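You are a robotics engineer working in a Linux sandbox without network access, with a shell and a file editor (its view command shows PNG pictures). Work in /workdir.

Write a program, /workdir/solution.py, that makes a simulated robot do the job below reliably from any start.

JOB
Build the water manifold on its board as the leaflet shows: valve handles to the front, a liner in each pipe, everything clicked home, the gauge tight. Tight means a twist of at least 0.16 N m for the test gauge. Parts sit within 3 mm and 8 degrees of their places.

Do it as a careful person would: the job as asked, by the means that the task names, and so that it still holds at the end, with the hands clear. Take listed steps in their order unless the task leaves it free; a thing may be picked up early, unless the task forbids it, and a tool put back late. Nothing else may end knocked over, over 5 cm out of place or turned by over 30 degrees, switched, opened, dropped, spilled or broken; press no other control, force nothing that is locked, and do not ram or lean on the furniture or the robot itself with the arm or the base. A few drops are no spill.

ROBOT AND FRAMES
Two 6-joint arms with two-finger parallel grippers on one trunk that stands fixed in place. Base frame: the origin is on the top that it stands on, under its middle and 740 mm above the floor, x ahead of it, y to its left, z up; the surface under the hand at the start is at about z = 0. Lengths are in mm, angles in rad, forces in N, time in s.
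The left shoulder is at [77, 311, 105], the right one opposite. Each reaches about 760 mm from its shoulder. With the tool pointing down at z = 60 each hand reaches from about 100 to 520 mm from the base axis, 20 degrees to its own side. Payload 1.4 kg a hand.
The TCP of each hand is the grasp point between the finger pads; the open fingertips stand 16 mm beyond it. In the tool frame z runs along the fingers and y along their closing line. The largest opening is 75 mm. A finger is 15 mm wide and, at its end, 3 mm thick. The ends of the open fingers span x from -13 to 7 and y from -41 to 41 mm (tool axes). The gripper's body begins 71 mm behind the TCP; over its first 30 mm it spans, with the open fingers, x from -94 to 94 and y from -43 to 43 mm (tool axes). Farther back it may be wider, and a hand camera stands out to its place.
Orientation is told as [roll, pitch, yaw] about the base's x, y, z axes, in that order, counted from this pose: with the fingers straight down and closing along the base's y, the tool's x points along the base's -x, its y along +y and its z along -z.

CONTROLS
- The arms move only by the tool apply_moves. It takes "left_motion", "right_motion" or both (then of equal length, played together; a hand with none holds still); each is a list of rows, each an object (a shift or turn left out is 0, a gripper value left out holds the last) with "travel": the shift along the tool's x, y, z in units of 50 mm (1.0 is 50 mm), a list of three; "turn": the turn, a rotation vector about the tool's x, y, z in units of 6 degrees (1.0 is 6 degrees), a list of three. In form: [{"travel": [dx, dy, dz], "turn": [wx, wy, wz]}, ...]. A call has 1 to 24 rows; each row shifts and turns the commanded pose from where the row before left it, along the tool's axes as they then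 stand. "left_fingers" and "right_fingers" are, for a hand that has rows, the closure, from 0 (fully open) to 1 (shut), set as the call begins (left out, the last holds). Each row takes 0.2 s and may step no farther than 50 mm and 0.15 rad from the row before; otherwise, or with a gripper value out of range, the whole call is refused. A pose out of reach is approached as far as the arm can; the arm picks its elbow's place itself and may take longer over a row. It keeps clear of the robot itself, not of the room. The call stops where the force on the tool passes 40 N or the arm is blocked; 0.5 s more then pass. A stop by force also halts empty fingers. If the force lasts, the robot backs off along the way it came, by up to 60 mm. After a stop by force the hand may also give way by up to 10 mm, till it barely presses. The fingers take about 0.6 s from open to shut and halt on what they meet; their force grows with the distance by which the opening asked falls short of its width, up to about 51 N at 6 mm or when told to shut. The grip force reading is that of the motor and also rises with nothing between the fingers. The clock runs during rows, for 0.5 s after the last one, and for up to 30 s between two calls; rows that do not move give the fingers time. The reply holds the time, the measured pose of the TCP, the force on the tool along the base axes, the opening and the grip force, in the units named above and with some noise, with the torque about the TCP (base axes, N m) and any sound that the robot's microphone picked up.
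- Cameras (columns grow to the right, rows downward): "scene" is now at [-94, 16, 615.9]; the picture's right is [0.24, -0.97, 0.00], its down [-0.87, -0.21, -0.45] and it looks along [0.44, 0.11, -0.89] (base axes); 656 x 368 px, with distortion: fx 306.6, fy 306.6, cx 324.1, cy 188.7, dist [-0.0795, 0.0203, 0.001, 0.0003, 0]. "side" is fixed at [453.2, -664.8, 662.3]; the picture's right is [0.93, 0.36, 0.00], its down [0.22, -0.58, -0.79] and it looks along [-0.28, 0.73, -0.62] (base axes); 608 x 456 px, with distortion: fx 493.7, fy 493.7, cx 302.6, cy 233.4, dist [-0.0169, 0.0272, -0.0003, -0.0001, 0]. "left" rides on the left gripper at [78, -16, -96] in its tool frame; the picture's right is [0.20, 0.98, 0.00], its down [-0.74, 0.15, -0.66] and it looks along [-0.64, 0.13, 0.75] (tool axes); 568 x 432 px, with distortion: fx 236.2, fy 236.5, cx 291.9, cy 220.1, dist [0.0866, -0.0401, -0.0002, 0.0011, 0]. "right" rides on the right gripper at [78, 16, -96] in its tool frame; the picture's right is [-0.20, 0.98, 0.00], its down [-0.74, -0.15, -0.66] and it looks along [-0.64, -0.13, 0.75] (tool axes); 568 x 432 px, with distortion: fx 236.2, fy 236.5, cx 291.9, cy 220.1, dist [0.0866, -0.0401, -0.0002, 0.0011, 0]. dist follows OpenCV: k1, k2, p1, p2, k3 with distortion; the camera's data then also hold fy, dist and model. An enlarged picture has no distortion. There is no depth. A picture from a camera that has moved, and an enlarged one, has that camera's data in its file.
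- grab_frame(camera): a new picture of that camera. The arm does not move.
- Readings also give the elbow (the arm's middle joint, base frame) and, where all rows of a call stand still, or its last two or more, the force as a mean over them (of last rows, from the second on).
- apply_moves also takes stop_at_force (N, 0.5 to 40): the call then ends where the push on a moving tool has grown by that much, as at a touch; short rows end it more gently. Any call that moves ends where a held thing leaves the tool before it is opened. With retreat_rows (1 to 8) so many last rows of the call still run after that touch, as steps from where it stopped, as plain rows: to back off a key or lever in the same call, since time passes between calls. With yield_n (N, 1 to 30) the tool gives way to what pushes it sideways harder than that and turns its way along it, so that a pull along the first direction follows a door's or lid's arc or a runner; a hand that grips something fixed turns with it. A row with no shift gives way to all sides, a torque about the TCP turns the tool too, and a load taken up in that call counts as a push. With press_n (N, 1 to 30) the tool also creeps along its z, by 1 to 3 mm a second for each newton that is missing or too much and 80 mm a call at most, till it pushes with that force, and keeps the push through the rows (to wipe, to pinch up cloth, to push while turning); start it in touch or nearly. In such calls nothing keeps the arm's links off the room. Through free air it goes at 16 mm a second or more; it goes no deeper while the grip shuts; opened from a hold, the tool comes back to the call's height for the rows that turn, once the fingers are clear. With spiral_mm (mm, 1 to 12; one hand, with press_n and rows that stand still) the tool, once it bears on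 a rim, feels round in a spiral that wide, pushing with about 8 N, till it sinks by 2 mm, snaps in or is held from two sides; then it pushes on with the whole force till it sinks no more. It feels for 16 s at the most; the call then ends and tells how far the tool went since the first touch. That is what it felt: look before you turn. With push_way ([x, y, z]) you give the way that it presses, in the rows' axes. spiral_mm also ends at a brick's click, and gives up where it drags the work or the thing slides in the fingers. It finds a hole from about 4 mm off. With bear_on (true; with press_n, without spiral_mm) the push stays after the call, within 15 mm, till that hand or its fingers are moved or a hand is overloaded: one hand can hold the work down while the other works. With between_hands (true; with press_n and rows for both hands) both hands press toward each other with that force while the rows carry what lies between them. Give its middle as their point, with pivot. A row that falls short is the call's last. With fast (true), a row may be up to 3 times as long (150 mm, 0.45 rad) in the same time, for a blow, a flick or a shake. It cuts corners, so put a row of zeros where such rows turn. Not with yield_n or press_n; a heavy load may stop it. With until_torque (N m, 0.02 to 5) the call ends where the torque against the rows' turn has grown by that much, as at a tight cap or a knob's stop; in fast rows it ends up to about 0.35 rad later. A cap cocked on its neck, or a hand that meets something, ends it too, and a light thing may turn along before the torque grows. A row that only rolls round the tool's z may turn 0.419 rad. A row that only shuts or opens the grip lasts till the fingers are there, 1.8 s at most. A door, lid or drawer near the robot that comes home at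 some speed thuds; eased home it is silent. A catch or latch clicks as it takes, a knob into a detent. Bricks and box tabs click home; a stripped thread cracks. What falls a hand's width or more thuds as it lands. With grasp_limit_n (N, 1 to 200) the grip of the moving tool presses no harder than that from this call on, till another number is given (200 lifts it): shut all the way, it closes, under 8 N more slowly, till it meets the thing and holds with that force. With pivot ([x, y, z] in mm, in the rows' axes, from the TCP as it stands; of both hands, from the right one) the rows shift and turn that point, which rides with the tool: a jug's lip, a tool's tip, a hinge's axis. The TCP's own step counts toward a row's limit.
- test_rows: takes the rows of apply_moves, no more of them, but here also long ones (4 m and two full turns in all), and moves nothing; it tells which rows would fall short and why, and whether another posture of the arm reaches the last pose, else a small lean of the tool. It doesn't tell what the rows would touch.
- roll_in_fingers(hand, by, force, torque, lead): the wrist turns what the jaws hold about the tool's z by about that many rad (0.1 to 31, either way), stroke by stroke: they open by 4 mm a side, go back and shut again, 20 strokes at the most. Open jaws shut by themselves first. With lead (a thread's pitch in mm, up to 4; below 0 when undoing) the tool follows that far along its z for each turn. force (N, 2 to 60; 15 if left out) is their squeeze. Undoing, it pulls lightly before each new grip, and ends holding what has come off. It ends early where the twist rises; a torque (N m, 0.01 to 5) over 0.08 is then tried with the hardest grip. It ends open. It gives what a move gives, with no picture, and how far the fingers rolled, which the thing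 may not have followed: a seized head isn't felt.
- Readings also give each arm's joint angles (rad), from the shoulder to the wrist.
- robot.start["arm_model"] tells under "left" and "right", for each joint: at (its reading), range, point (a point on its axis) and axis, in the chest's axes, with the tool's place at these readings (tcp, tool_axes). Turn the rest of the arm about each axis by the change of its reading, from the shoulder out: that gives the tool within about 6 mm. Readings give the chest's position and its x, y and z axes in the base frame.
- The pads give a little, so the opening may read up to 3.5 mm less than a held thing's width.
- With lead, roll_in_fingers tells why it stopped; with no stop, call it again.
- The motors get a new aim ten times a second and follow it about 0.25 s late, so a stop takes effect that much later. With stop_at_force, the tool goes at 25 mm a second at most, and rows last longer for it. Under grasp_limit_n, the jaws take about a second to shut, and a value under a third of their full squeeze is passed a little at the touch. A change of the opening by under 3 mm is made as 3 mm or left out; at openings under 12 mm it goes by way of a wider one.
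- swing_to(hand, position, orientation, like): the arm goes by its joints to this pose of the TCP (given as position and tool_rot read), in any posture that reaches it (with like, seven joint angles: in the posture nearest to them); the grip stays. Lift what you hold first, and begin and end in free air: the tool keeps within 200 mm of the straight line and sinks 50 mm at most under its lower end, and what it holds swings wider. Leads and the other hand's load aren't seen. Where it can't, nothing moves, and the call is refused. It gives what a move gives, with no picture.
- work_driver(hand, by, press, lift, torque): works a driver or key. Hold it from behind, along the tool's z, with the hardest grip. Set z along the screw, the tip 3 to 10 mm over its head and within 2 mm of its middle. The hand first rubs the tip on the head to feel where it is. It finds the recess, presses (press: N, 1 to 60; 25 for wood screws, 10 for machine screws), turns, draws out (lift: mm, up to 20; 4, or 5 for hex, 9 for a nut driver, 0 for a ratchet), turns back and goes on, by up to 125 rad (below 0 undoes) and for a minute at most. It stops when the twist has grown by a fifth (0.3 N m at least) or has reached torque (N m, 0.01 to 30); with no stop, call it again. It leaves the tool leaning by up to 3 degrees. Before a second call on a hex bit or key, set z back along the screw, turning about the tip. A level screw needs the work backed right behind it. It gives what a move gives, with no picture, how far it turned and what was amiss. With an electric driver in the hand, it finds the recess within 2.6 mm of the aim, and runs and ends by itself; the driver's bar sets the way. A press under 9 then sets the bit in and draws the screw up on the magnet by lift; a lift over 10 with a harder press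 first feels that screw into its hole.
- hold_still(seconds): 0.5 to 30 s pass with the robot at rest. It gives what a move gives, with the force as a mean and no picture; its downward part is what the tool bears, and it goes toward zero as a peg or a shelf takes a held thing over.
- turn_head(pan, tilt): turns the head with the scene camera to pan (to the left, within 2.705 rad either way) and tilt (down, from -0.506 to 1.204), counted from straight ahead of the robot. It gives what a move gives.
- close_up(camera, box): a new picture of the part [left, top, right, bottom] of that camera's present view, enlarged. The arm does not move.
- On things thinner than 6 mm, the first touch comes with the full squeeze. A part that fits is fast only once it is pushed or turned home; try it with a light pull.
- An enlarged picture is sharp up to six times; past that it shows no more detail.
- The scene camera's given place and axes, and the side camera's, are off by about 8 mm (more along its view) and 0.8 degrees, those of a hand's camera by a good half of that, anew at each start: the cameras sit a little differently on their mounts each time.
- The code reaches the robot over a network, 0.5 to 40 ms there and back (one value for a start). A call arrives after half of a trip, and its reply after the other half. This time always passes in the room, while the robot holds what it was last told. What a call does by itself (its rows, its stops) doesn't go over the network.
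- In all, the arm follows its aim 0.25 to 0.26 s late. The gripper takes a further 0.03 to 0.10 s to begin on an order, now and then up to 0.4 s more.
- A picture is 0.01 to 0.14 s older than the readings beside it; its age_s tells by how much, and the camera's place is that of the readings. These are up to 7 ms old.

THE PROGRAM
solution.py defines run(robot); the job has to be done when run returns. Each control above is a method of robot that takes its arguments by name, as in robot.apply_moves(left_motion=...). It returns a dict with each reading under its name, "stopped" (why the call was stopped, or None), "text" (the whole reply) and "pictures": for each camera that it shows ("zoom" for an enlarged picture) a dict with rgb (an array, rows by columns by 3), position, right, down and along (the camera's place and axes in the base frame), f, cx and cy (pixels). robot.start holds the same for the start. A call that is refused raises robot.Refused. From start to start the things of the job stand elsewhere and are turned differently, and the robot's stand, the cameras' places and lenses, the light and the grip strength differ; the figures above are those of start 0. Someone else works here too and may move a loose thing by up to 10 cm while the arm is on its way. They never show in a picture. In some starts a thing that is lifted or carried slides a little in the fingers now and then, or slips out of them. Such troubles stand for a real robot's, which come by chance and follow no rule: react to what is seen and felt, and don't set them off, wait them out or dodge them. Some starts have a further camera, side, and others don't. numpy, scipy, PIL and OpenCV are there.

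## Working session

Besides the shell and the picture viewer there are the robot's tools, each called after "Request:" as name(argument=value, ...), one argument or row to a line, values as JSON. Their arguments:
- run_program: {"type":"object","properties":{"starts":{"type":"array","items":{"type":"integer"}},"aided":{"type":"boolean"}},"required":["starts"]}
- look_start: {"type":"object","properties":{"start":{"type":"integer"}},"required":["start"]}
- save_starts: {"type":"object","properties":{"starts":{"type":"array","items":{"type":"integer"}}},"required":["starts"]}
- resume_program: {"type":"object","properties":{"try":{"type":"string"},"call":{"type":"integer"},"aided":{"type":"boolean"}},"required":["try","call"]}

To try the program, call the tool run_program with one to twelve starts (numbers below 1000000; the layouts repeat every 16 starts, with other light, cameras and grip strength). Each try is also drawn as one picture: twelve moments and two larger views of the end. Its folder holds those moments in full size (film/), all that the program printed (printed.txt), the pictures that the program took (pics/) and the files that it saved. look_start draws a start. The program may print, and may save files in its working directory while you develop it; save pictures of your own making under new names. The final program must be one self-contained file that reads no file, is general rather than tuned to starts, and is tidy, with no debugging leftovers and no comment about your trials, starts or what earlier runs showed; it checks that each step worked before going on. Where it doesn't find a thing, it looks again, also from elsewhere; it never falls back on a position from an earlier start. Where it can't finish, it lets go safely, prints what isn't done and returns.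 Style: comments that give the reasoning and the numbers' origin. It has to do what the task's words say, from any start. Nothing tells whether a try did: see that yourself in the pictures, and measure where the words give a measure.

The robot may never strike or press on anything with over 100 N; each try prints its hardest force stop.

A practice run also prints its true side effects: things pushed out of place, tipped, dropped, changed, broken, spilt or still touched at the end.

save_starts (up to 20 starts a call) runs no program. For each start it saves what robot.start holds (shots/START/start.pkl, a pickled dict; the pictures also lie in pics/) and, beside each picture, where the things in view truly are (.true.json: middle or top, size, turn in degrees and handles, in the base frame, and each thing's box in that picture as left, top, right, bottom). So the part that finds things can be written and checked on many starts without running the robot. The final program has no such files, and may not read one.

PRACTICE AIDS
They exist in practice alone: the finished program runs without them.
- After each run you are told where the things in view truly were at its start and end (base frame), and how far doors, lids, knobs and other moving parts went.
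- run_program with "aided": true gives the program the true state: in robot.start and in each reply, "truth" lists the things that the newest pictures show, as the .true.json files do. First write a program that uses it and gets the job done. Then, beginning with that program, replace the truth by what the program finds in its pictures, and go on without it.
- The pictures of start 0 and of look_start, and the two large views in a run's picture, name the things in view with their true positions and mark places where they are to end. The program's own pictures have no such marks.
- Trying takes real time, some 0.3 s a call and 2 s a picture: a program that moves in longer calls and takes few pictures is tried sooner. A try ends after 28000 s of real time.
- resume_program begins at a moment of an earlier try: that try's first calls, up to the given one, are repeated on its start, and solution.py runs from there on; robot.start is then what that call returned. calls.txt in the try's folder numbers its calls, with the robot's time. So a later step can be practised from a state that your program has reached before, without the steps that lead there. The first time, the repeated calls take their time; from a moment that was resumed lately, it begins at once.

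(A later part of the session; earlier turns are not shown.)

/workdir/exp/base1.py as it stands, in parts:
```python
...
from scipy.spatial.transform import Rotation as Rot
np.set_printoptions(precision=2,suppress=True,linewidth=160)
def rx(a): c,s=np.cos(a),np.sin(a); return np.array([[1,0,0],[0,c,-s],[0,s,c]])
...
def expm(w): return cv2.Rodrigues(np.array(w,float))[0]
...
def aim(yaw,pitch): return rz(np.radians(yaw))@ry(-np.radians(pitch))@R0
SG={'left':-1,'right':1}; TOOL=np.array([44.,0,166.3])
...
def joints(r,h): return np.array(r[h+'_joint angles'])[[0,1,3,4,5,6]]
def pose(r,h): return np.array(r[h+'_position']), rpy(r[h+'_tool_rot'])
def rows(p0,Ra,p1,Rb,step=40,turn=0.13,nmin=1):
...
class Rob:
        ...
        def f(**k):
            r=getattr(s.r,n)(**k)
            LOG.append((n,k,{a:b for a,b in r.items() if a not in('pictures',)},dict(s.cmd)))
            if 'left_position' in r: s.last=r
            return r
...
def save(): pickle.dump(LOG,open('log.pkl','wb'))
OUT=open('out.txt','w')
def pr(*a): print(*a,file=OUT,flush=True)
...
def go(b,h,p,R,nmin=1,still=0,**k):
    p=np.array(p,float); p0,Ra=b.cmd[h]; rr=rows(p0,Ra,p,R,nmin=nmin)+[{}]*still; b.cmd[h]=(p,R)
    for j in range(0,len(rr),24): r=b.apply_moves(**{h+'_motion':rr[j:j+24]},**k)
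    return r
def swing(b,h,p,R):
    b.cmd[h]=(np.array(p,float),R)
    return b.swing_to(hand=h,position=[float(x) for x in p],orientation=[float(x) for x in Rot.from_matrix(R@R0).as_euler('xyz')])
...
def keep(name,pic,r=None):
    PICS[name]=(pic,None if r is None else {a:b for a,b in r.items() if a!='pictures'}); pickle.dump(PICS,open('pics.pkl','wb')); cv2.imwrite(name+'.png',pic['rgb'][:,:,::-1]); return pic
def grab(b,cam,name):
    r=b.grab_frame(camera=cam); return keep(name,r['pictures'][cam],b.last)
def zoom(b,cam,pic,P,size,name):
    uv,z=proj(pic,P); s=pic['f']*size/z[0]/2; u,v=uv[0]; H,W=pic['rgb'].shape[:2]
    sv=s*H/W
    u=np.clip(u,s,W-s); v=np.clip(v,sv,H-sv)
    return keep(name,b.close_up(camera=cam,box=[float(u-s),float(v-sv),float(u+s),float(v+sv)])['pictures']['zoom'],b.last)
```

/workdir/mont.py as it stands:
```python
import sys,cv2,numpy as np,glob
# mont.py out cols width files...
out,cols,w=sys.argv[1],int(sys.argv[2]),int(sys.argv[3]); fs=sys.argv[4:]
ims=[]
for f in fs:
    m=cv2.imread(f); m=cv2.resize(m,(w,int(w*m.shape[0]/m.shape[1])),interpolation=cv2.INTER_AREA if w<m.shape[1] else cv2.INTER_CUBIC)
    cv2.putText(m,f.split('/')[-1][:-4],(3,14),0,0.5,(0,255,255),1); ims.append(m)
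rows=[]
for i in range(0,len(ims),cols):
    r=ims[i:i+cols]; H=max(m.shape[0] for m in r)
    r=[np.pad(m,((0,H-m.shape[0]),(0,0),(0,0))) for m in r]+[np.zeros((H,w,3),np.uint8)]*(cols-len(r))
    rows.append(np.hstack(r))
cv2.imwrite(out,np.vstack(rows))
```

```bash
cd /workdir; cat > exp/vis0.py <<'E'
exec(open('/workdir/exp/base1.py').read().replace("open('out.txt','w')","None"))
class View:
    def __init__(s,pic):
        s.rgb=pic['rgb']; s.img=cv2.GaussianBlur(pic['rgb'].astype(np.float32),(0,0),0.6)
        A=np.array([pic['right'],pic['down'],pic['along']],float); u,_,v=np.linalg.svd(A); s.R=u@v; s.p=np.array(pic['position'],float)
        s.f=np.array([pic['f'],pic.get('fy',pic['f'])]); s.c=np.array([pic['cx'],pic['cy']]); s.k=np.array(pic.get('dist',np.zeros(5)),float)
    def pix(s,X):
        x=X[...,:2]/np.maximum(X[...,2:],1.0); k=s.k
        r2=np.minimum((x*x).sum(-1,keepdims=True),2.6); a,b=x[...,:1],x[...,1:]
        d=x*(1+r2*(k[0]+r2*(k[1]+r2*k[4])))+np.concatenate([2*k[2]*a*b+k[3]*(r2+2*a*a),k[2]*(r2+2*b*b)+2*k[3]*a*b],-1)
        return d*s.f+s.c
    def proj(s,P,dx=None):
        if dx is None: return s.pix((P-s.p)@s.R.T)
        return s.pix((P-s.p-dx[:3])@(s.R@expm(dx[3:6]).T).T)
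    def ray(s,uv):
        K=np.array([[s.f[0],0,s.c[0]],[0,s.f[1],s.c[1]],[0,0,1]])
        x=cv2.undistortPointsIter(np.array(uv,float).reshape(-1,1,2),K,s.k,None,None,(3,30,1e-9))[:,0]
        return np.c_[x,np.ones(len(x))]@s.R
    def bp(s,uv,z):
        d=s.ray(uv); return s.p+d*((z-s.p[2])/d[:,2:])
    def edges(s,uv,n,reach):
        t=np.arange(-reach-2,reach+2.01,0.5); tg=n[:,::-1]*[1,-1]
        pr=0
        for o in (-1,0,1):
            q=(uv[:,None]+o*tg[:,None]+t[None,:,None]*n[:,None]).astype(np.float32)
            pr=pr+cv2.remap(s.img,q[...,0],q[...,1],cv2.INTER_LINEAR,borderMode=cv2.BORDER_REPLICATE)/3
        g=np.linalg.norm(pr[:,4:]-pr[:,:-4],axis=2); t=t[2:-2]
        m=g[:,1:-1]; pk=(m>g[:,:-2])&(m>=g[:,2:])&(m>7)
        sc=pk*np.sqrt(np.minimum(m,60))*np.exp(-0.5*(t[1:-1]/(0.7*reach))**2)
        i=sc.argmax(1)+1; j=np.arange(len(i)); a,b,c=g[j,i-1],g[j,i],g[j,i+1]
        H,W=s.img.shape[:2]; ok=(sc.max(1)>0)&(uv>3).all(1)&(uv<[W-4,H-4]).all(1)
        return t[i]+0.25*(a-c)/np.minimum(a-2*b+c,-1e-6),ok
def seg(a,b,n):
    a,b=np.array(a,float),np.array(b,float); t=((np.arange(n)+1)/(n+1))[:,None]; P=a+t*(b-a); return np.stack([P,P+0.2*(b-a)/np.linalg.norm(b-a)],1)
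def rect(x0,x1,y0,y1,z,nx,ny): return np.vstack([seg([x0,y0,z],[x1,y0,z],nx),seg([x1,y0,z],[x1,y1,z],ny),seg([x1,y1,z],[x0,y1,z],nx),seg([x0,y1,z],[x0,y0,z],ny)])
def circ(c,r,n):
    a=np.arange(n)[:,None]*2*np.pi/n+[0,0.01]; return np.array(c,float)+r*np.stack([np.cos(a),np.sin(a),0*a],-1)
def fit(views,model,x,sig,reaches,x0=None):
    x=np.array(x,float); x0=x.copy() if x0 is None else x0; sig=np.array(sig,float)
    for reach in reaches:
        U=model(x); N=[];T=[];OK=[]
        for v,u in zip(views,U):
            t=u[:,1]-u[:,0]; n=t[:,::-1]*[-1,1]/np.maximum(np.linalg.norm(t,axis=1,keepdims=True),1e-9)
            d,ok=v.edges(u[:,0],n,reach); N.append(n); T.append(d); OK.append(ok)
        N=np.vstack(N);d=np.concatenate(T);ok=np.concatenate(OK);u0=np.vstack(U)[:,0]
        J=np.stack([((np.vstack(model(x+np.eye(len(x))[i]*sig[i]*1e-3))[:,0]-u0)*N).sum(1)*1e3 for i in range(len(x))],1)
        dx=np.zeros(len(x))
        for c in (reach,reach/2,max(reach/4,.4),max(reach/5,.4)):
            r=d-J@dx; w=ok/(1+(r/c)**2)**2/max(0.5,reach/4)**2
            H=J.T@(J*w[:,None])+np.eye(len(x)); dx=np.linalg.solve(H,J.T@(w*d)-(x-x0)/sig)
        x=x+dx*sig
    r=d-J@dx
    return x,r,ok,np.sqrt(np.diag(np.linalg.inv(H)))*sig
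def draw(v,u,name,sc=1.5):
    m=cv2.resize(v.rgb[:,:,::-1].copy(),None,fx=sc,fy=sc,interpolation=cv2.INTER_CUBIC)
    for p in np.array(u).reshape(len(u),-1)[:,:2]:
        if abs(p).max()<5000: cv2.circle(m,tuple(int(a) for a in ((p+.5)*sc-.5)*16),16,(0,255,0),-1,cv2.LINE_AA,4)
    cv2.imwrite(name,m)
E
cat > exp/ba.py <<'E'
exec(open('/workdir/exp/vis0.py').read())
P=pickle.load(open('runs/005_start0/pics.pkl','rb'))
G=dict(hx=55,hy=200,x0=-47,x1=-33,w=15,y0=53,dy=56.4,gx0=-47,gx1=-32,gy=112.6,gw=26,sx=43,sy=187,sr=3.7,px=22,py=164,pz=58,pr=2,cz=50,cx=30,cy0=151,cy1=181,ci=14)
names=list(G)
def board(g):
    g=type('g',(),dict(zip(names,g))); E=[rect(-g.hx,g.hx,-g.hy,g.hy,12,12,40),rect(g.gx0,g.gx1,g.gy-g.gw,g.gy+g.gw,12,4,10)]
    for i in range(4): y=g.y0-i*g.dy; E.append(rect(g.x0,g.x1,y-g.w,y+g.w,12,4,8))
    for a in (-1,1):
        for b in (-1,1):
            E.append(circ([a*g.sx,b*g.sy,12],g.sr,10)); E.append(circ([a*g.px,b*g.py,g.pz],g.pr,8))
            E.append(rect(a*g.ci,a*g.cx,b*g.cy0,b*g.cy1,g.cz,4,8))
    return np.vstack(E)+[255,145,0]
g0=np.array(list(G.values()),float)
use=['s0','s1','s2','left0','left1','left2','left5','left6','left7','right0','right1','right5','right6','shut0']
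V=[View(P[n][0]) for n in use]; D=[]
for n,v in zip(use,V):
    # coarse search on the camera's turn
    E=board(g0); best=None
    gi=np.dstack([np.linalg.norm(cv2.Sobel(cv2.GaussianBlur(v.img,(0,0),1.5),-1,*o),axis=2) for o in((1,0),(0,1))]); gm=np.minimum(np.hypot(gi[...,0],gi[...,1]),60)
    rg=0.03 if n[0]=='s' and n[1]!='h' else 0.1
    for a in np.linspace(-rg,rg,33):
      for b in np.linspace(-rg,rg,33):
        for c in np.linspace(-rg,rg,7):
            dx=np.r_[0,0,0,v.R.T@[a,b,c]]; u=v.proj(E[:,0],dx).astype(np.float32)
            s=cv2.remap(gm,u[None,:,0],u[None,:,1],cv2.INTER_LINEAR).sum()
            if best is None or s>best[0]: best=(s,dx)
    x,r,ok,sd=fit([v],lambda x:[v.proj(E,x)],best[1],[15]*3+[.05]*3,[10,8,6,4,4,3,2,2]); D.append(x); print(n,x[:3],np.degrees(x[3:]),(ok&(abs(r)<.5)).sum(),ok.sum())
def model(x):
    E=board(x[:len(g0)]); d=x[len(g0):].reshape(-1,6)
    return [v.proj(E,d[0 if i<3 else i]) for i,v in enumerate(V)]
sig=np.r_[np.ones(len(g0))*3,np.tile([15]*3+[.05]*3,len(V))]; sig[1]=.001
x,r,ok,sd=fit(V,model,np.r_[g0,np.ravel(D)],sig,[6,5,4,3,3,2,2,1.5,1.5])
print({n:(round(a,2),round(b,2)) for n,a,b in zip(names,x.tolist(),sd.tolist())})
d=x[len(g0):].reshape(-1,6)
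for n,v,u,e in zip(use,V,model(x),d): draw(v,u,f'view/ba_{n}.png'); print(n,e[:3],np.degrees(e[3:]))
pickle.dump((use,d),open('exp/ba.pkl','wb'))
E
time python3 exp/ba.py; python3 mont.py view/a.png 2 800 view/ba_{s0,s2,left1,right0}.png
```

```text
s0 [-3.48 21.58 -1.  ] [-0.81 -0.66 -0.63] 75 165
s1 [ 7.51 13.26 -5.1 ] [-0.08 -0.11 -0.13] 91 110
s2 [  1.13   7.48 -18.49] [ 0.35 -1.12  0.1 ] 85 148
left0 [ 2.51 -0.43 -0.49] [-0.13  2.62  1.77] 111 184
left1 [ 3.92  2.21 -0.97] [1.86 2.64 2.01] 149 281
left2 [ 2.33  4.43 -1.46] [4.03 2.32 2.34] 99 184
left5 [ 4.05  9.38 -8.39] [2.2  1.44 0.7 ] 112 186
left6 [-2.96  3.64 -5.12] [0.5  4.82 1.86] 156 244
left7 [ 7.69  2.63 -4.2 ] [-0.19  2.79  1.41] 99 164
right0 [ 0.64  1.47 -7.06] [-0.22  0.53 -1.66] 87 149
right1 [-4.16  2.11 -7.15] [-1.36  0.77 -2.2 ] 155 269
right5 [2.91 3.29 0.85] [-6.06  3.25  3.81] 92 245
right6 [ 5.13  0.75 -9.92] [-0.3   0.25 -1.71] 46 86
shut0 [-3.05  1.82 -6.38] [-1.56  0.5  -2.28] 185 319
{'hx': (54.67, 0.03), 'hy': (200.0, 0.0), 'x0': (-46.96, 0.03), 'x1': (-31.88, 0.03), 'w': (15.05, 0.02), 'y0': (51.98, 0.06), 'dy': (56.04, 0.03), 'gx0': (-45.94, 0.05), 'gx1': (-30.84, 0.04), 'gy': (112.11, 0.07), 'gw': (26.07, 0.05), 'sx': (42.44, 0.05), 'sy': (186.18, 0.06), 'sr': (3.68, 0.03), 'px': (21.89, 0.05), 'py': (162.88, 0.07), 'pz': (60.47, 0.1), 'pr': (2.88, 0.03), 'cz': (49.78, 0.08), 'cx': (30.77, 0.06), 'cy0': (150.22, 0.07), 'cy1': (181.27, 0.07), 'ci': (13.2, 0.04)}
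s0 [  6.27   6.11 -12.23] [ 0.45 -0.48  0.19]
s1 [ 7.51 13.26 -5.1 ] [-0.08 -0.11 -0.13]
s2 [  1.13   7.48 -18.49] [ 0.35 -1.12  0.1 ]
left0 [ 7.32 -3.06  0.17] [0.36 3.78 2.08]
left1 [ 6.35  1.11 -0.95] [1.99 3.21 1.99]
left2 [ 4.69  6.2  -3.31] [3.49 2.62 1.96]
left5 [  7.58   8.06 -12.12] [2.87 1.45 1.34]
left6 [-2.51  2.47 -5.08] [0.6  4.77 1.78]
left7 [11.93 -1.56 -5.87] [0.93 3.71 1.86]
right0 [ 3.23  5.16 -7.25] [-1.13  1.1  -2.17]
right1 [-2.96  1.86 -7.14] [-1.35  1.09 -2.23]
right5 [1.18 4.72 2.66] [-6.45  2.4   3.79]
right6 [ 7.12  3.36 -9.28] [-0.88  0.78 -1.97]
shut0 [-2.41  1.53 -6.89] [-1.52  0.62 -2.29]
real	0m10.820s
user	0m11.848s
sys	0m0.129s
```

View /workdir/view/a.png

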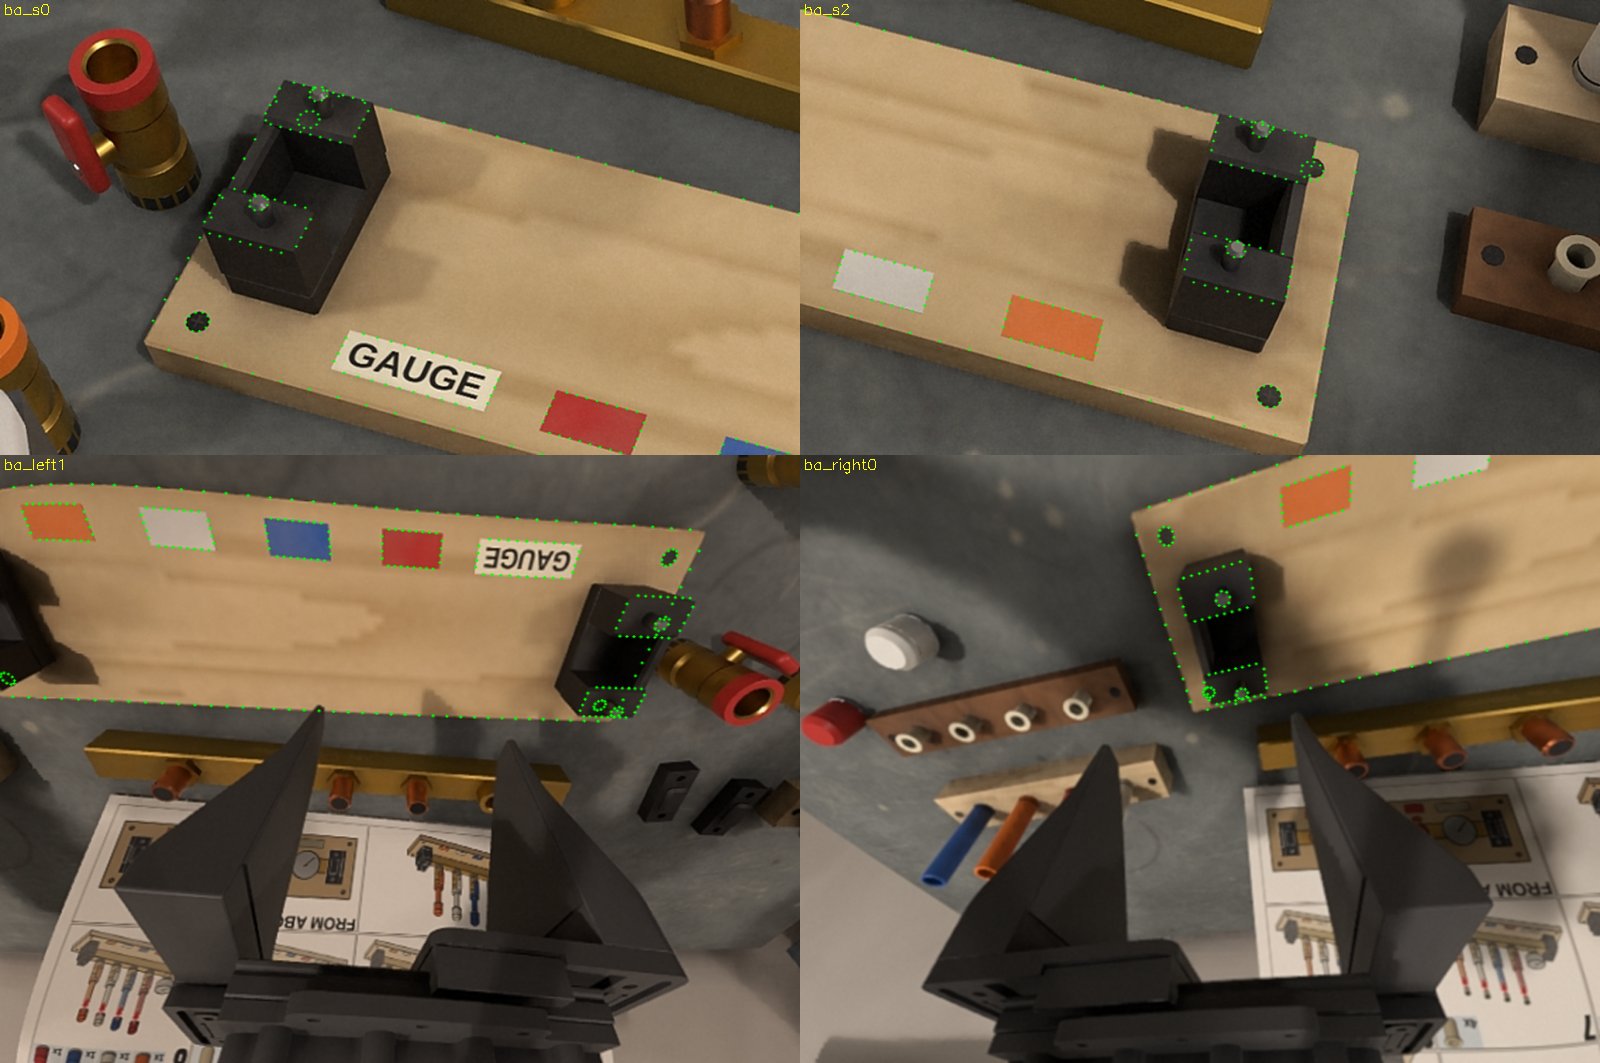

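```bash
cd /workdir
cat > exp/e4.py <<'E'
def run(robot):
    b=Rob(robot)
    swing(b,'left',[268,466,150],aim(20,10))
    swing(b,'right',[330,-297,170],aim(0,20))
    # finger pictures at several openings against the wall
    for h,y in (('right',-300),('left',330)):
        go(b,h,[330,y,260],aim(0,60))
        for c in (0,0.35,0.65,1.0):
            go(b,h,[330,y,260],aim(0,60),still=4,**{h+'_fingers':c})
            keep(f'f{h}{c}',b.close_up(camera=h,box=[150,140,430,353])['pictures']['zoom'],b.last)
        go(b,h,[330,y,260],aim(0,60),still=3,**{h+'_fingers':0.})
    # right gripper seen from the left hand
    go(b,'right',[300,0,170],aim(0,0)); go(b,'left',[300,160,190],aim(-90,50))
    grab(b,'left','gside'); b.turn_head(pan=0.1,tilt=0.9); pic=grab(b,'scene','s'); zoom(b,'scene',pic,[300,0,220],400,'gfront')
    go(b,'left',[300,330,190],aim(0,30)); go(b,'right',[250,-200,170],aim(0,20))
    def view(h,p,yaw,pitch,name,targets):
        go(b,h,p,aim(yaw,pitch))
        pic=grab(b,h,name)
        for i,(P,s) in enumerate(targets): zoom(b,h,pic,P,s,f'{name}_{i}')
    view('left',[330,190,110],0,0,'a',[([369,246,40],130),([364,155,40],130)])
    view('left',[300,330,130],40,25,'b0',[])
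    view('left',[290,345,100],70,25,'b',[([277,471,35],130),([385,432,9],100)])
    go(b,'left',[300,500,130],aim(30,20))
    view('left',[380,545,95],30,10,'c',[([390,565,30],120)])
    view('right',[300,-200,100],0,5,'d',[([285,-211,20],80),([360,-211,50],160)])
    view('right',[150,-100,90],70,20,'e0',[])
    view('right',[140,-70,60],70,25,'e',[([150,-45,15],90)])
    save()
E
cat exp/base1.py exp/e4.py > solution.py
```

```text
(no output)
```

Request:
run_program(
  starts=[0],
  aided=true,
)

```text
start 0: the program ran to its end; ended at 49 s after 53 calls; force stops 0; side effects: none; picture: runs/006_start0/film.png
truly, at the start (base frame, mm): brass manifold bar middle [364.0, 159.0, 26.0], turned -93.0 degrees; pipe liner middle [285.0, -127.0, 18.0], turned -90.0 degrees; pipe liner middle [285.0, -169.0, 18.0], turned -90.0 degrees; pipe liner middle [285.0, -211.0, 18.0], turned -90.0 degrees; pipe liner middle [285.0, -253.0, 18.0], turned -90.0 degrees; saddle clamp middle [401.0, 497.0, 9.0], turned -92.0 degrees; saddle clamp middle [385.0, 432.0, 9.0], turned -81.0 degrees; test gauge middle [390.0, 565.0, 31.0], turned -90.0 degrees; red ball valve middle [264.0, 380.0, 33.0], turned -116.0 degrees; blue ball valve middle [109.0, 454.0, 33.0], turned -70.0 degrees; white ball valve middle [277.0, 471.0, 33.0], turned -81.0 degrees; orange ball valve middle [161.0, 371.0, 33.0], turned -114.0 degrees; red pipe length middle [360.0, -169.0, 48.0], turned -90.0 degrees; blue pipe length middle [360.0, -253.0, 48.0], turned -90.0 degrees; white pipe length middle [360.0, -127.0, 48.0], turned -90.0 degrees; orange pipe length middle [360.0, -211.0, 48.0], turned -90.0 degrees
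truly, at the end (base frame, mm): brass manifold bar middle [364.0, 159.0, 26.0], turned -93.0 degrees; pipe liner middle [285.0, -127.0, 18.0], turned -90.0 degrees; pipe liner middle [285.0, -169.0, 18.0], turned -90.0 degrees; pipe liner middle [285.0, -211.0, 18.0], turned -90.0 degrees; pipe liner middle [285.0, -253.0, 18.0], turned -90.0 degrees; saddle clamp middle [401.0, 497.0, 9.0], turned -92.0 degrees; saddle clamp middle [385.0, 432.0, 9.0], turned -81.0 degrees; test gauge middle [390.0, 565.0, 31.0], turned -90.0 degrees; red ball valve middle [264.0, 380.0, 33.0], turned -116.0 degrees; blue ball valve middle [109.0, 454.0, 33.0], turned -70.0 degrees; white ball valve middle [277.0, 471.0, 33.0], turned -81.0 degrees; orange ball valve middle [161.0, 371.0, 33.0], turned -114.0 degrees; red pipe length middle [360.0, -169.0, 48.0], turned -90.0 degrees; blue pipe length middle [360.0, -253.0, 48.0], turned -90.0 degrees; white pipe length middle [360.0, -127.0, 48.0], turned -90.0 degrees; orange pipe length middle [360.0, -211.0, 48.0], turned -90.0 degrees
```

```bash
cd /workdir; d=$(ls -d runs/* | tail -1); python3 mont.py view/a.png 4 400 $d/fright*.png $d/fleft*.png $d/gside.png $d/gfront.png $d/b.png $d/e.png;  python3 mont.py view/b.png 4 400 $d/?_?.png
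```

```text
(no output)
```

View /workdir/view/a.png

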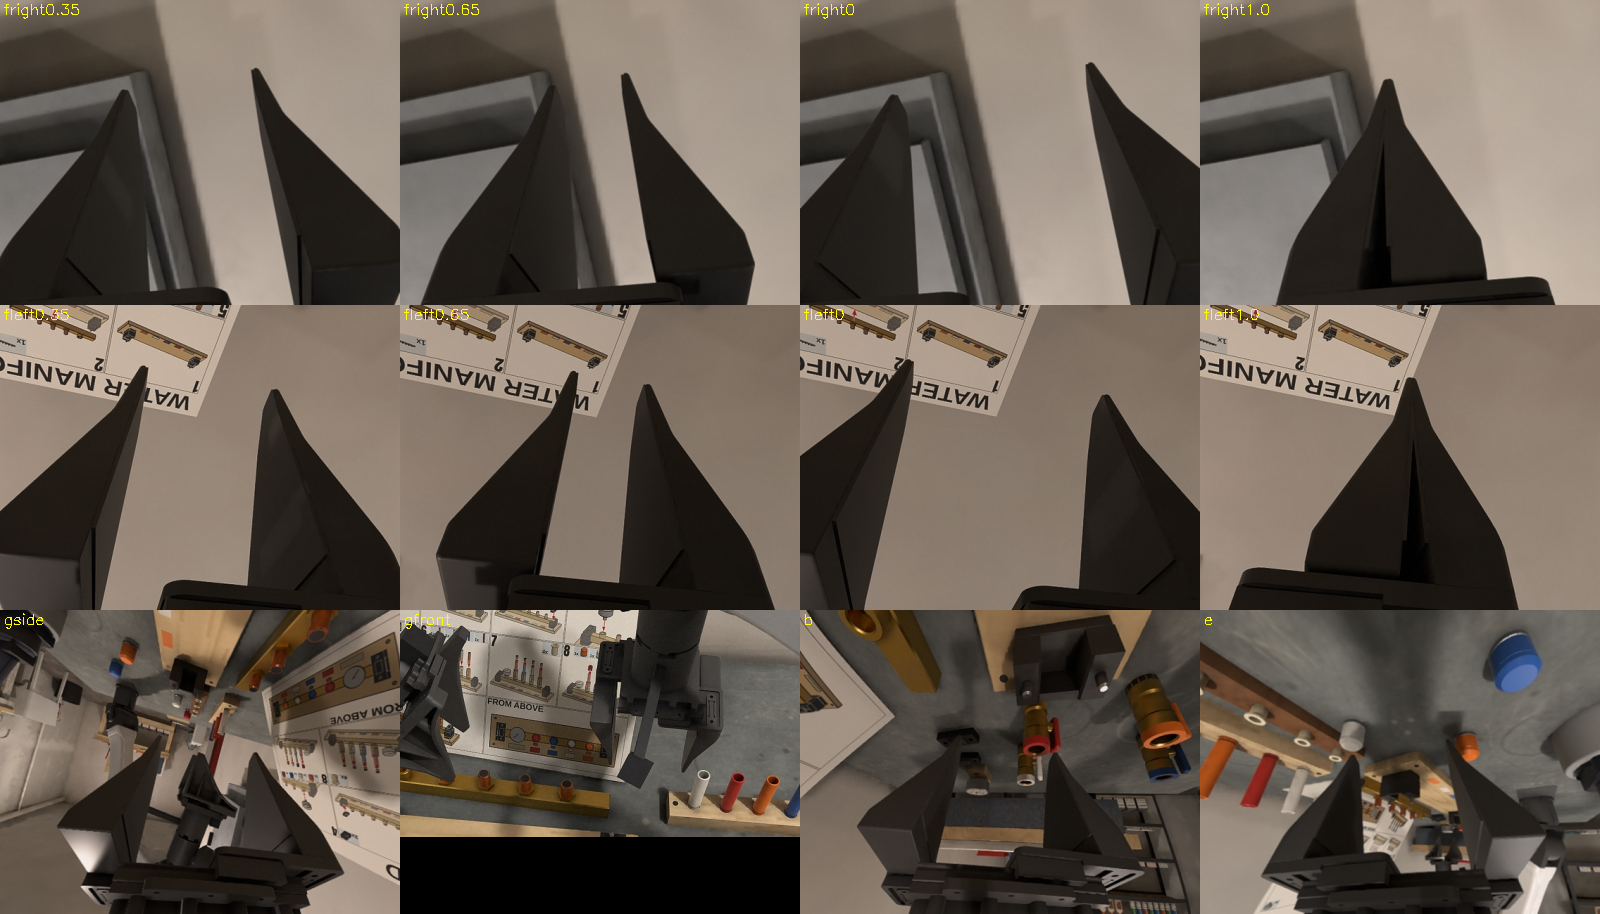

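View /workdir/view/b.png

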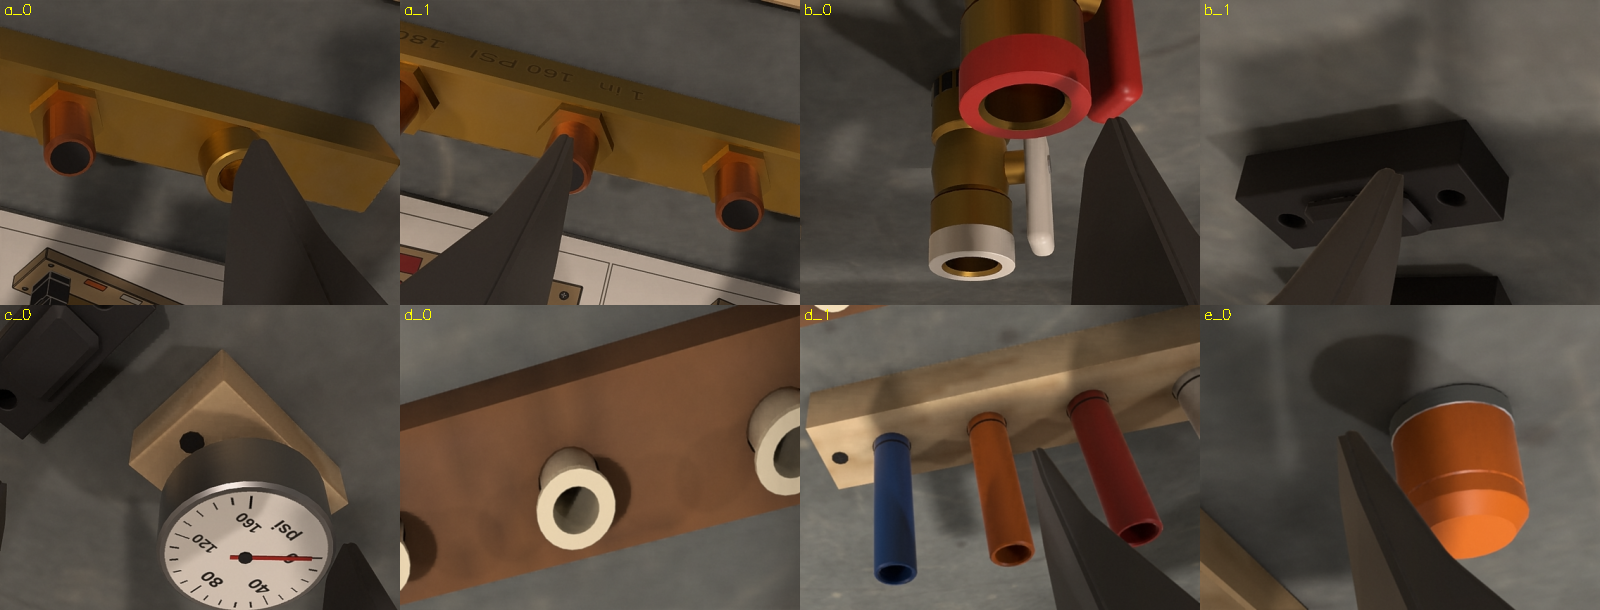

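```bash
cd /workdir; cat > exp/fing.py <<'E'
exec(open('/workdir/exp/vis0.py').read())
P=pickle.load(open('runs/006_start0/pics.pkl','rb'))
# carve the finger's silhouette on planes y=const (finger frame), from all openings
out=[]
for h in ('left','right'):
  row=[]
  for s in (-1,1):
    X,Z=np.meshgrid(np.arange(-70,30,.25),np.arange(25,-75,-.25))
    for dy in (0.3,):
      acc=[]
      for c in (0,0.35,0.65,1.0):
        pic,r=P[f'f{h}{c}']; v=View(pic); p,R=pose(r,h); w=r[h+'_gripper_width']
        Q=np.stack([X,0*X+s*(w/2+dy),Z],-1)@R.T+p; u=v.proj(Q).astype(np.float32)
        acc.append(cv2.remap(v.img,u[...,0],u[...,1],cv2.INTER_LINEAR).mean(2))
      m=np.clip(np.dstack([acc[0],acc[1],acc[2]])*2.5,0,255).astype(np.uint8)
      for x in range(-70,30,10): m[:,(x+70)*4]=(0,255,0) if x==0 else (0,90,0)
      for z in range(20,-75,-10): m[(25-z)*4]=(0,255,0) if z==0 else (0,90,0)
      row.append(m)
  out.append(np.hstack(row))
  print([P[f'f{h}{c}'][1][h+'_gripper_width'] for c in (0,0.35,0.65,1.0)],(P[f'f{h}0'][0]['position']-pose(P[f'f{h}0'][1],h)[0])@pose(P[f'f{h}0'][1],h)[1])
  print(View(P[f'f{h}0'][0]).R@pose(P[f'f{h}0'][1],h)[1])
cv2.imwrite('view/a.png',np.hstack(out))
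a=P['fleft0.35'][0]['rgb'][:,:,::-1]; b=P['gside'][0]['rgb'][180:400,200:400,::-1]
g=lambda m:(255*(m/255.)**0.55).astype(np.uint8)
cv2.imwrite('view/b.png',np.hstack([cv2.resize(g(a),None,fx=1.5,fy=1.5,interpolation=cv2.INTER_CUBIC),cv2.resize(g(b),(589,648),interpolation=cv2.INTER_CUBIC)]))
E
sed -i 's/precision=2/precision=3/' exp/base1.py; python3 exp/fing.py
```

```text
[75.0, 49.0, 26.0, 0.0] [ 78.102 -17.327 -96.822]
[[ 0.203  0.979 -0.001]
 [-0.739  0.152 -0.656]
 [-0.642  0.134  0.755]]
[75.0, 49.0, 26.0, 0.0] [ 78.105  16.308 -96.043]
[[-0.203  0.979 -0.001]
 [-0.739 -0.154 -0.656]
 [-0.643 -0.133  0.755]]Traceback (most recent call last):
  File "/workdir/exp/fing.py", line 25, in <module>
    cv2.imwrite('view/b.png',np.hstack([cv2.resize(g(a),None,fx=1.5,fy=1.5,interpolation=cv2.INTER_CUBIC),cv2.resize(g(b),(589,648),interpolation=cv2.INTER_CUBIC)]))
                             ~~~~~~~~~^^^^^^^^^^^^^^^^^^^^^^^^^^^^^^^^^^^^^^^^^^^^^^^^^^^^^^^^^^^^^^^^^^^^^^^^^^^^^^^^^^^^^^^^^^^^^^^^^^^^^^^^^^^^^^^^^^^^^^^^^^^^^^
    return _nx.concatenate(arrs, 1, dtype=dtype, casting=casting)
           ~~~~~~~~~~~~~~~^^^^^^^^^^^^^^^^^^^^^^^^^^^^^^^^^^^^^^^
ValueError: all the input array dimensions except for the concatenation axis must match exactly, but along dimension 0, the array at index 0 has size 651 and the array at index 1 has size 648
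```

View /workdir/view/a.png

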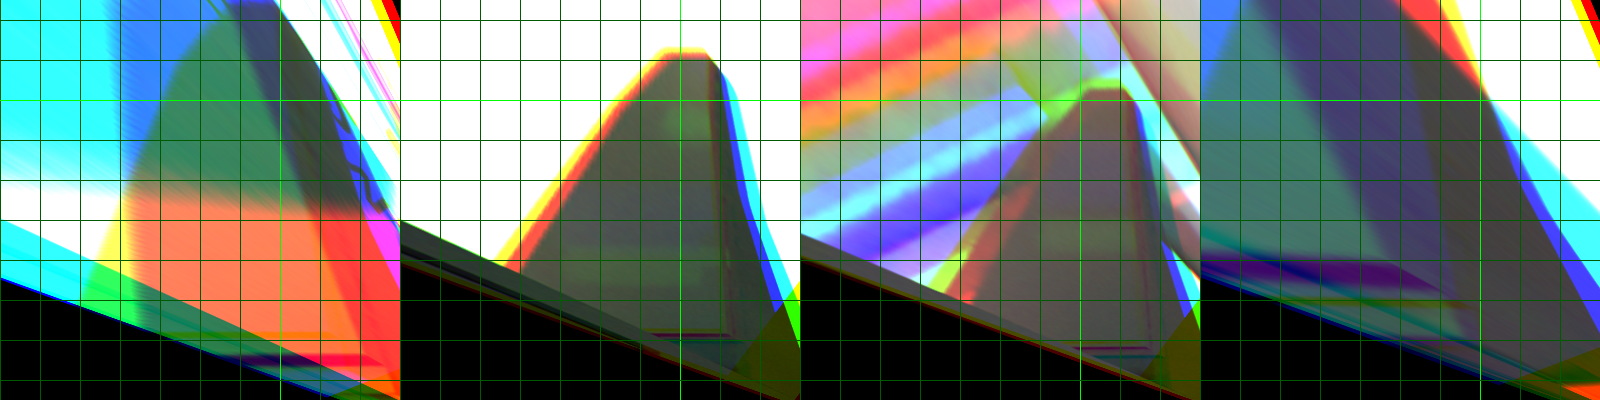

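View /workdir/view/b.png

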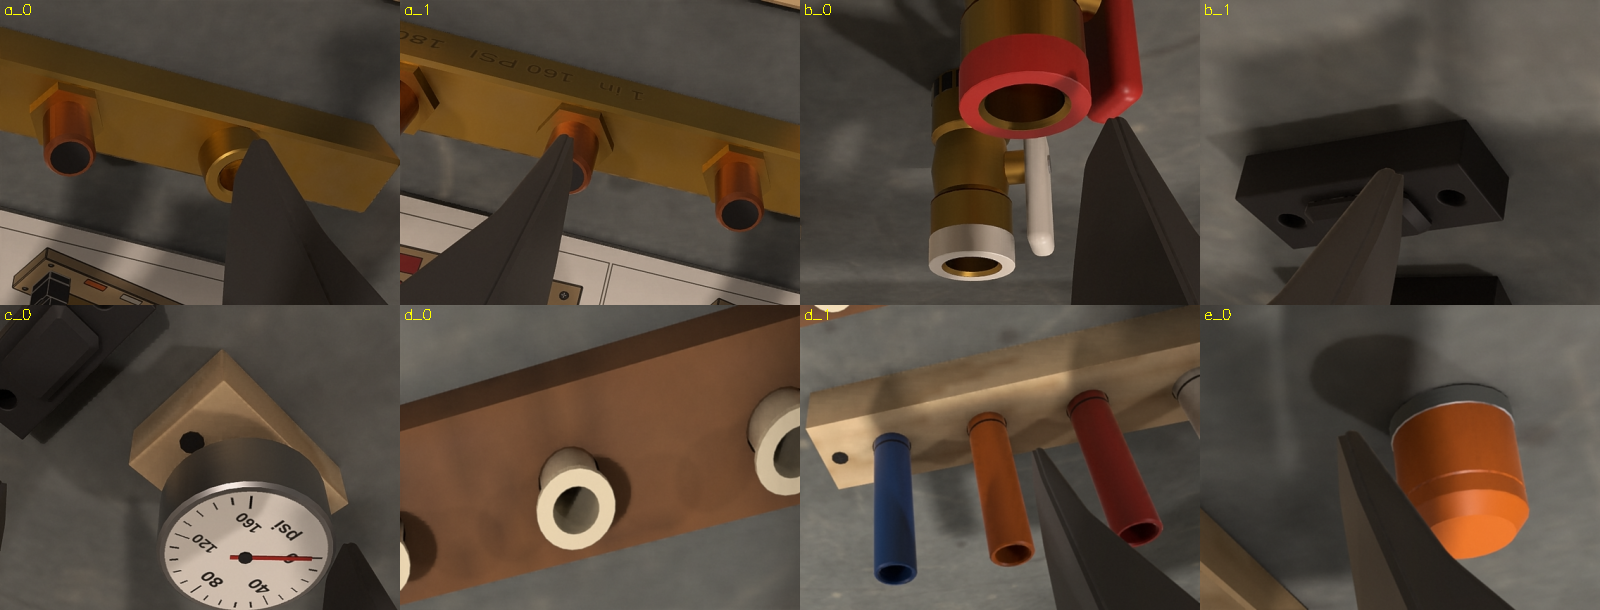

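```bash
cd /workdir; cat > exp/fing.py <<'E'
exec(open('/workdir/exp/vis0.py').read())
P=pickle.load(open('runs/006_start0/pics.pkl','rb'))
def toolview(pic,h):
    v=View(pic); s=SG[h]
    A=np.array([[-.203*s,.979,0],[-.739,-.153*s,-.656],[-.6425,-.1335*s,.755]]); u,_,w=np.linalg.svd(A); v.R=u@w; v.p=np.array([78.,16.3*s,-96.3]); return v
ZR=[14,9,2,-10,-40]; ZF=[14,8,2,-4,-12,-42]
g0=np.r_[[-7,-11,-17,-24,-44],[0,0,0,0.5,2],[6.5,8,8.5,9,9.5,12],[3,4,5.5,7.5,11,26],16]
def finger(g,s,w,inner):
    r=np.c_[g[:5],s*(w/2+g[5:10]),ZR]; f=np.c_[g[10:16],s*(w/2+g[16:22]),ZF]
    E=[seg(f[i],f[i+1],n) for i,n in enumerate((4,4,4,5,16))]
    if inner: E+=[seg(r[i],r[i+1],n) for i,n in enumerate((3,4,6,14))]+[seg([-3,s*w/2,g[22]],[4,s*w/2,g[22]],3),seg([4.5,s*w/2,g[22]],[4.5,s*(w/2+2.5),g[22]],3)]
    return np.vstack(E)
def both(g,w,h): return np.vstack([finger(g,s,w,w/2>SG[h]*s*16+5) for s in(-1,1)])
V=[];info=[]
for k,h in enumerate(('left','right')):
    for c in (0,0.35,0.65,1.0):
        pic,r=P[f'f{h}{c}']; V.append(toolview(pic,h)); info.append((k,r[h+'_gripper_width'],h))
k=2
for s in range(1,16):
    d=pickle.load(open(f'shots/{s}/start.pkl','rb'))
    for h in SG: V.append(toolview(d['pictures'][h],h)); info.append((k,75.,h)); k+=1
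D=np.zeros((k,6))
for j in range(k):
    ii=[i for i in range(len(V)) if info[i][0]==j]; v=V[ii[0]]; E=both(g0,75,info[ii[0]][2])
    gm=np.minimum(np.hypot(*[np.linalg.norm(cv2.Sobel(cv2.GaussianBlur(v.img,(0,0),1.5),-1,*o),axis=2) for o in((1,0),(0,1))]),60)
    best=max(((cv2.remap(gm,*v.proj(E[None,:,0],np.r_[v.R.T@[a,b,c],0,0,0]).astype(np.float32).transpose(2,0,1),cv2.INTER_LINEAR).sum(),a,b,c) for a in np.arange(-9,9.1,.75) for b in np.arange(-9,9.1,.75) for c in np.arange(-9,9.1,3)))
    D[j]=fit([V[i] for i in ii],lambda x:[V[i].proj(both(g0,*info[i][1:]),x) for i in ii],np.r_[v.R.T@best[1:],0,0,0],[4]*3+[.008]*3,[6,5,4,3,3],np.zeros(6))[0]
def model(x):
    d=x[23:].reshape(-1,6); C={}
    for j,w,h in info:
        if (w,h) not in C: C[w,h]=both(x[:23],w,h)
    return [v.proj(C[w,h],d[j]) for v,(j,w,h) in zip(V,info)]
sig=np.r_[np.ones(23)*3,np.tile([3]*3+[.006]*3,k)]; sig[22]=.001; sig[5:7]=.2
x,r,ok,sd=fit(V,model,np.r_[g0,D.ravel()],sig,[5,4,4,3,3,2,2,1.5,1.5],np.r_[g0,0*D.ravel()])
np.set_printoptions(precision=2)
print(np.c_[x[:5],x[5:10],ZR].tolist().__repr__()[:0],np.c_[x[:5],x[5:10],ZR],np.c_[x[10:16],x[16:22],ZF]); d=x[23:].reshape(-1,6); d[:,3:]*=57.3
print(d[:6]); print('mean',d.mean(0),'sd',d.std(0),'max',abs(d).max(0)); print((ok&(abs(r)<.5)).mean(), sd[23:].reshape(-1,6).mean(0))
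U=model(x)
for i in (1,5,3,12): draw(V[i],U[i],f'view/f{i}.png')
E
time python3 exp/fing.py;  python3 mont.py view/a.png 2 700 view/f{1,5,3,12}.png
```

```text
 [[ -8.07   0.    14.  ]
 [-12.68   0.04   9.  ]
 [-18.86   0.01   2.  ]
 [-29.61   0.73 -10.  ]
 [-56.59   2.56 -40.  ]] [[  4.8    3.02  14.  ]
 [  4.68   4.19   8.  ]
 [  4.76   5.19   2.  ]
 [  4.63   6.31  -4.  ]
 [ -5.57  20.76 -12.  ]
 [  8.33  24.48 -42.  ]]
[[ 0.41 -1.54  0.16  0.35 -0.32 -0.  ]
 [ 1.86  4.44  1.88 -0.   -0.23 -0.62]
 [ 0.59  0.88 -5.09  0.02  0.16 -0.07]
 [ 5.13  0.53 -0.19 -0.12 -0.15 -0.02]
 [-0.84  1.84  0.83 -0.07 -0.16 -0.18]
 [-5.89 -0.37  2.07 -0.06  0.14 -0.26]]
mean [-1.76  0.18  1.53 -0.05 -0.03 -0.03] sd [4.25 2.14 3.95 0.15 0.15 0.21] max [ 8.96  4.64 10.93  0.35  0.32  0.62]
0.6273546273546273 [0.35 0.67 0.39 0.   0.   0.  ]
real	0m18.926s
user	0m20.017s
sys	0m0.214s
```

View /workdir/view/a.png

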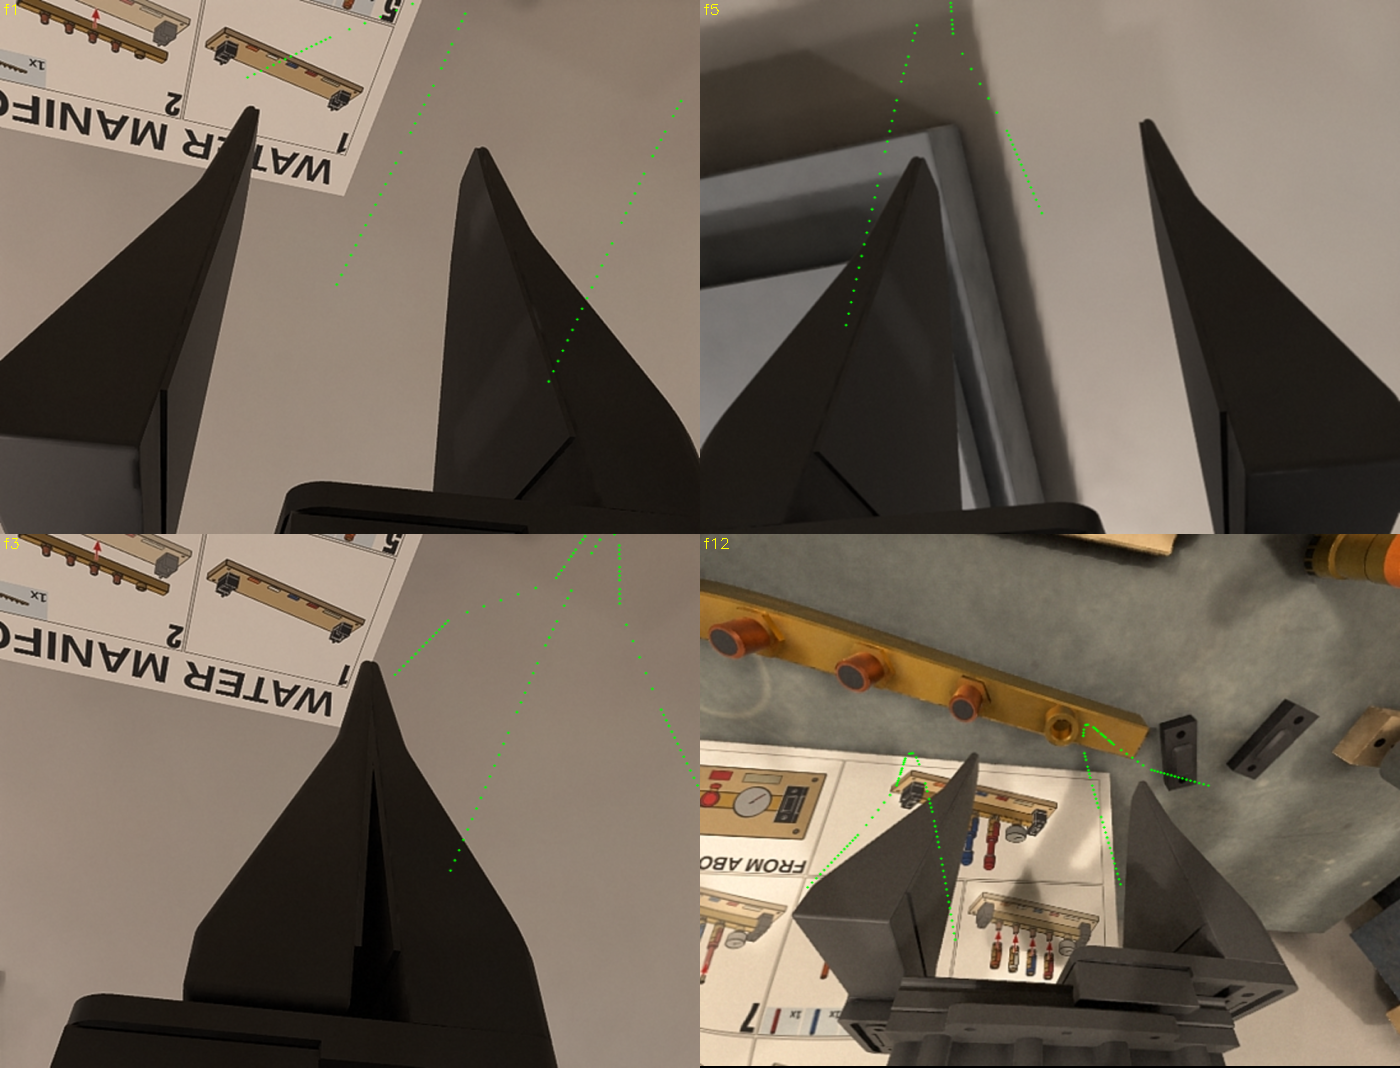

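```bash
cd /workdir; sed -i 's/d=x\[23:\].reshape(-1,6); d\[:,3:\]\*=57.3/d=x[23:].reshape(-1,6).copy(); d[:,3:]*=57.3/; s/ZF=\[14,8,2,-4,-12,-42\]/ZF=[14,8,2,-4,-12,-40]/; s/^g0=.*/g0=np.r_[[-8,-12.6,-18.8,-29.6,-56],[0,0,0,0.7,2.5],[4.8,4.7,4.7,4.7,5,8],[3,4.2,5.2,6.3,10,23],16]/' exp/fing.py; python3 exp/fing.py;  python3 mont.py view/a.png 2 700 view/f{1,5,3,12}.png
```

```text
 [[ -8.2    0.02  14.  ]
 [-12.75   0.04   9.  ]
 [-18.98   0.02   2.  ]
 [-29.79   0.76 -10.  ]
 [-56.91   2.63 -40.  ]] [[  4.71   3.08  14.  ]
 [  4.64   4.2    8.  ]
 [  4.7    5.23   2.  ]
 [  4.62   6.33  -4.  ]
 [  4.94   7.59 -12.  ]
 [ -1.02  27.6  -40.  ]]
[[ 0.45 -1.49  0.21  0.35 -0.35  0.03]
 [ 1.96  4.34  1.99 -0.01 -0.28 -0.67]
 [ 0.5   0.85 -5.16  0.02  0.2  -0.07]
 [ 5.41  0.18  0.06 -0.22 -0.3  -0.11]
 [-0.83  2.09  0.75  0.07 -0.15 -0.17]
 [-5.6  -0.58  2.42 -0.11 -0.03 -0.33]]
mean [-1.81  0.01  1.5  -0.11 -0.02 -0.07] sd [4.32 2.2  3.61 0.18 0.26 0.21] max [ 9.41  4.52 10.95  0.49  0.76  0.67]
0.7854217854217854 [0.29 0.56 0.35 0.   0.   0.  ]
```

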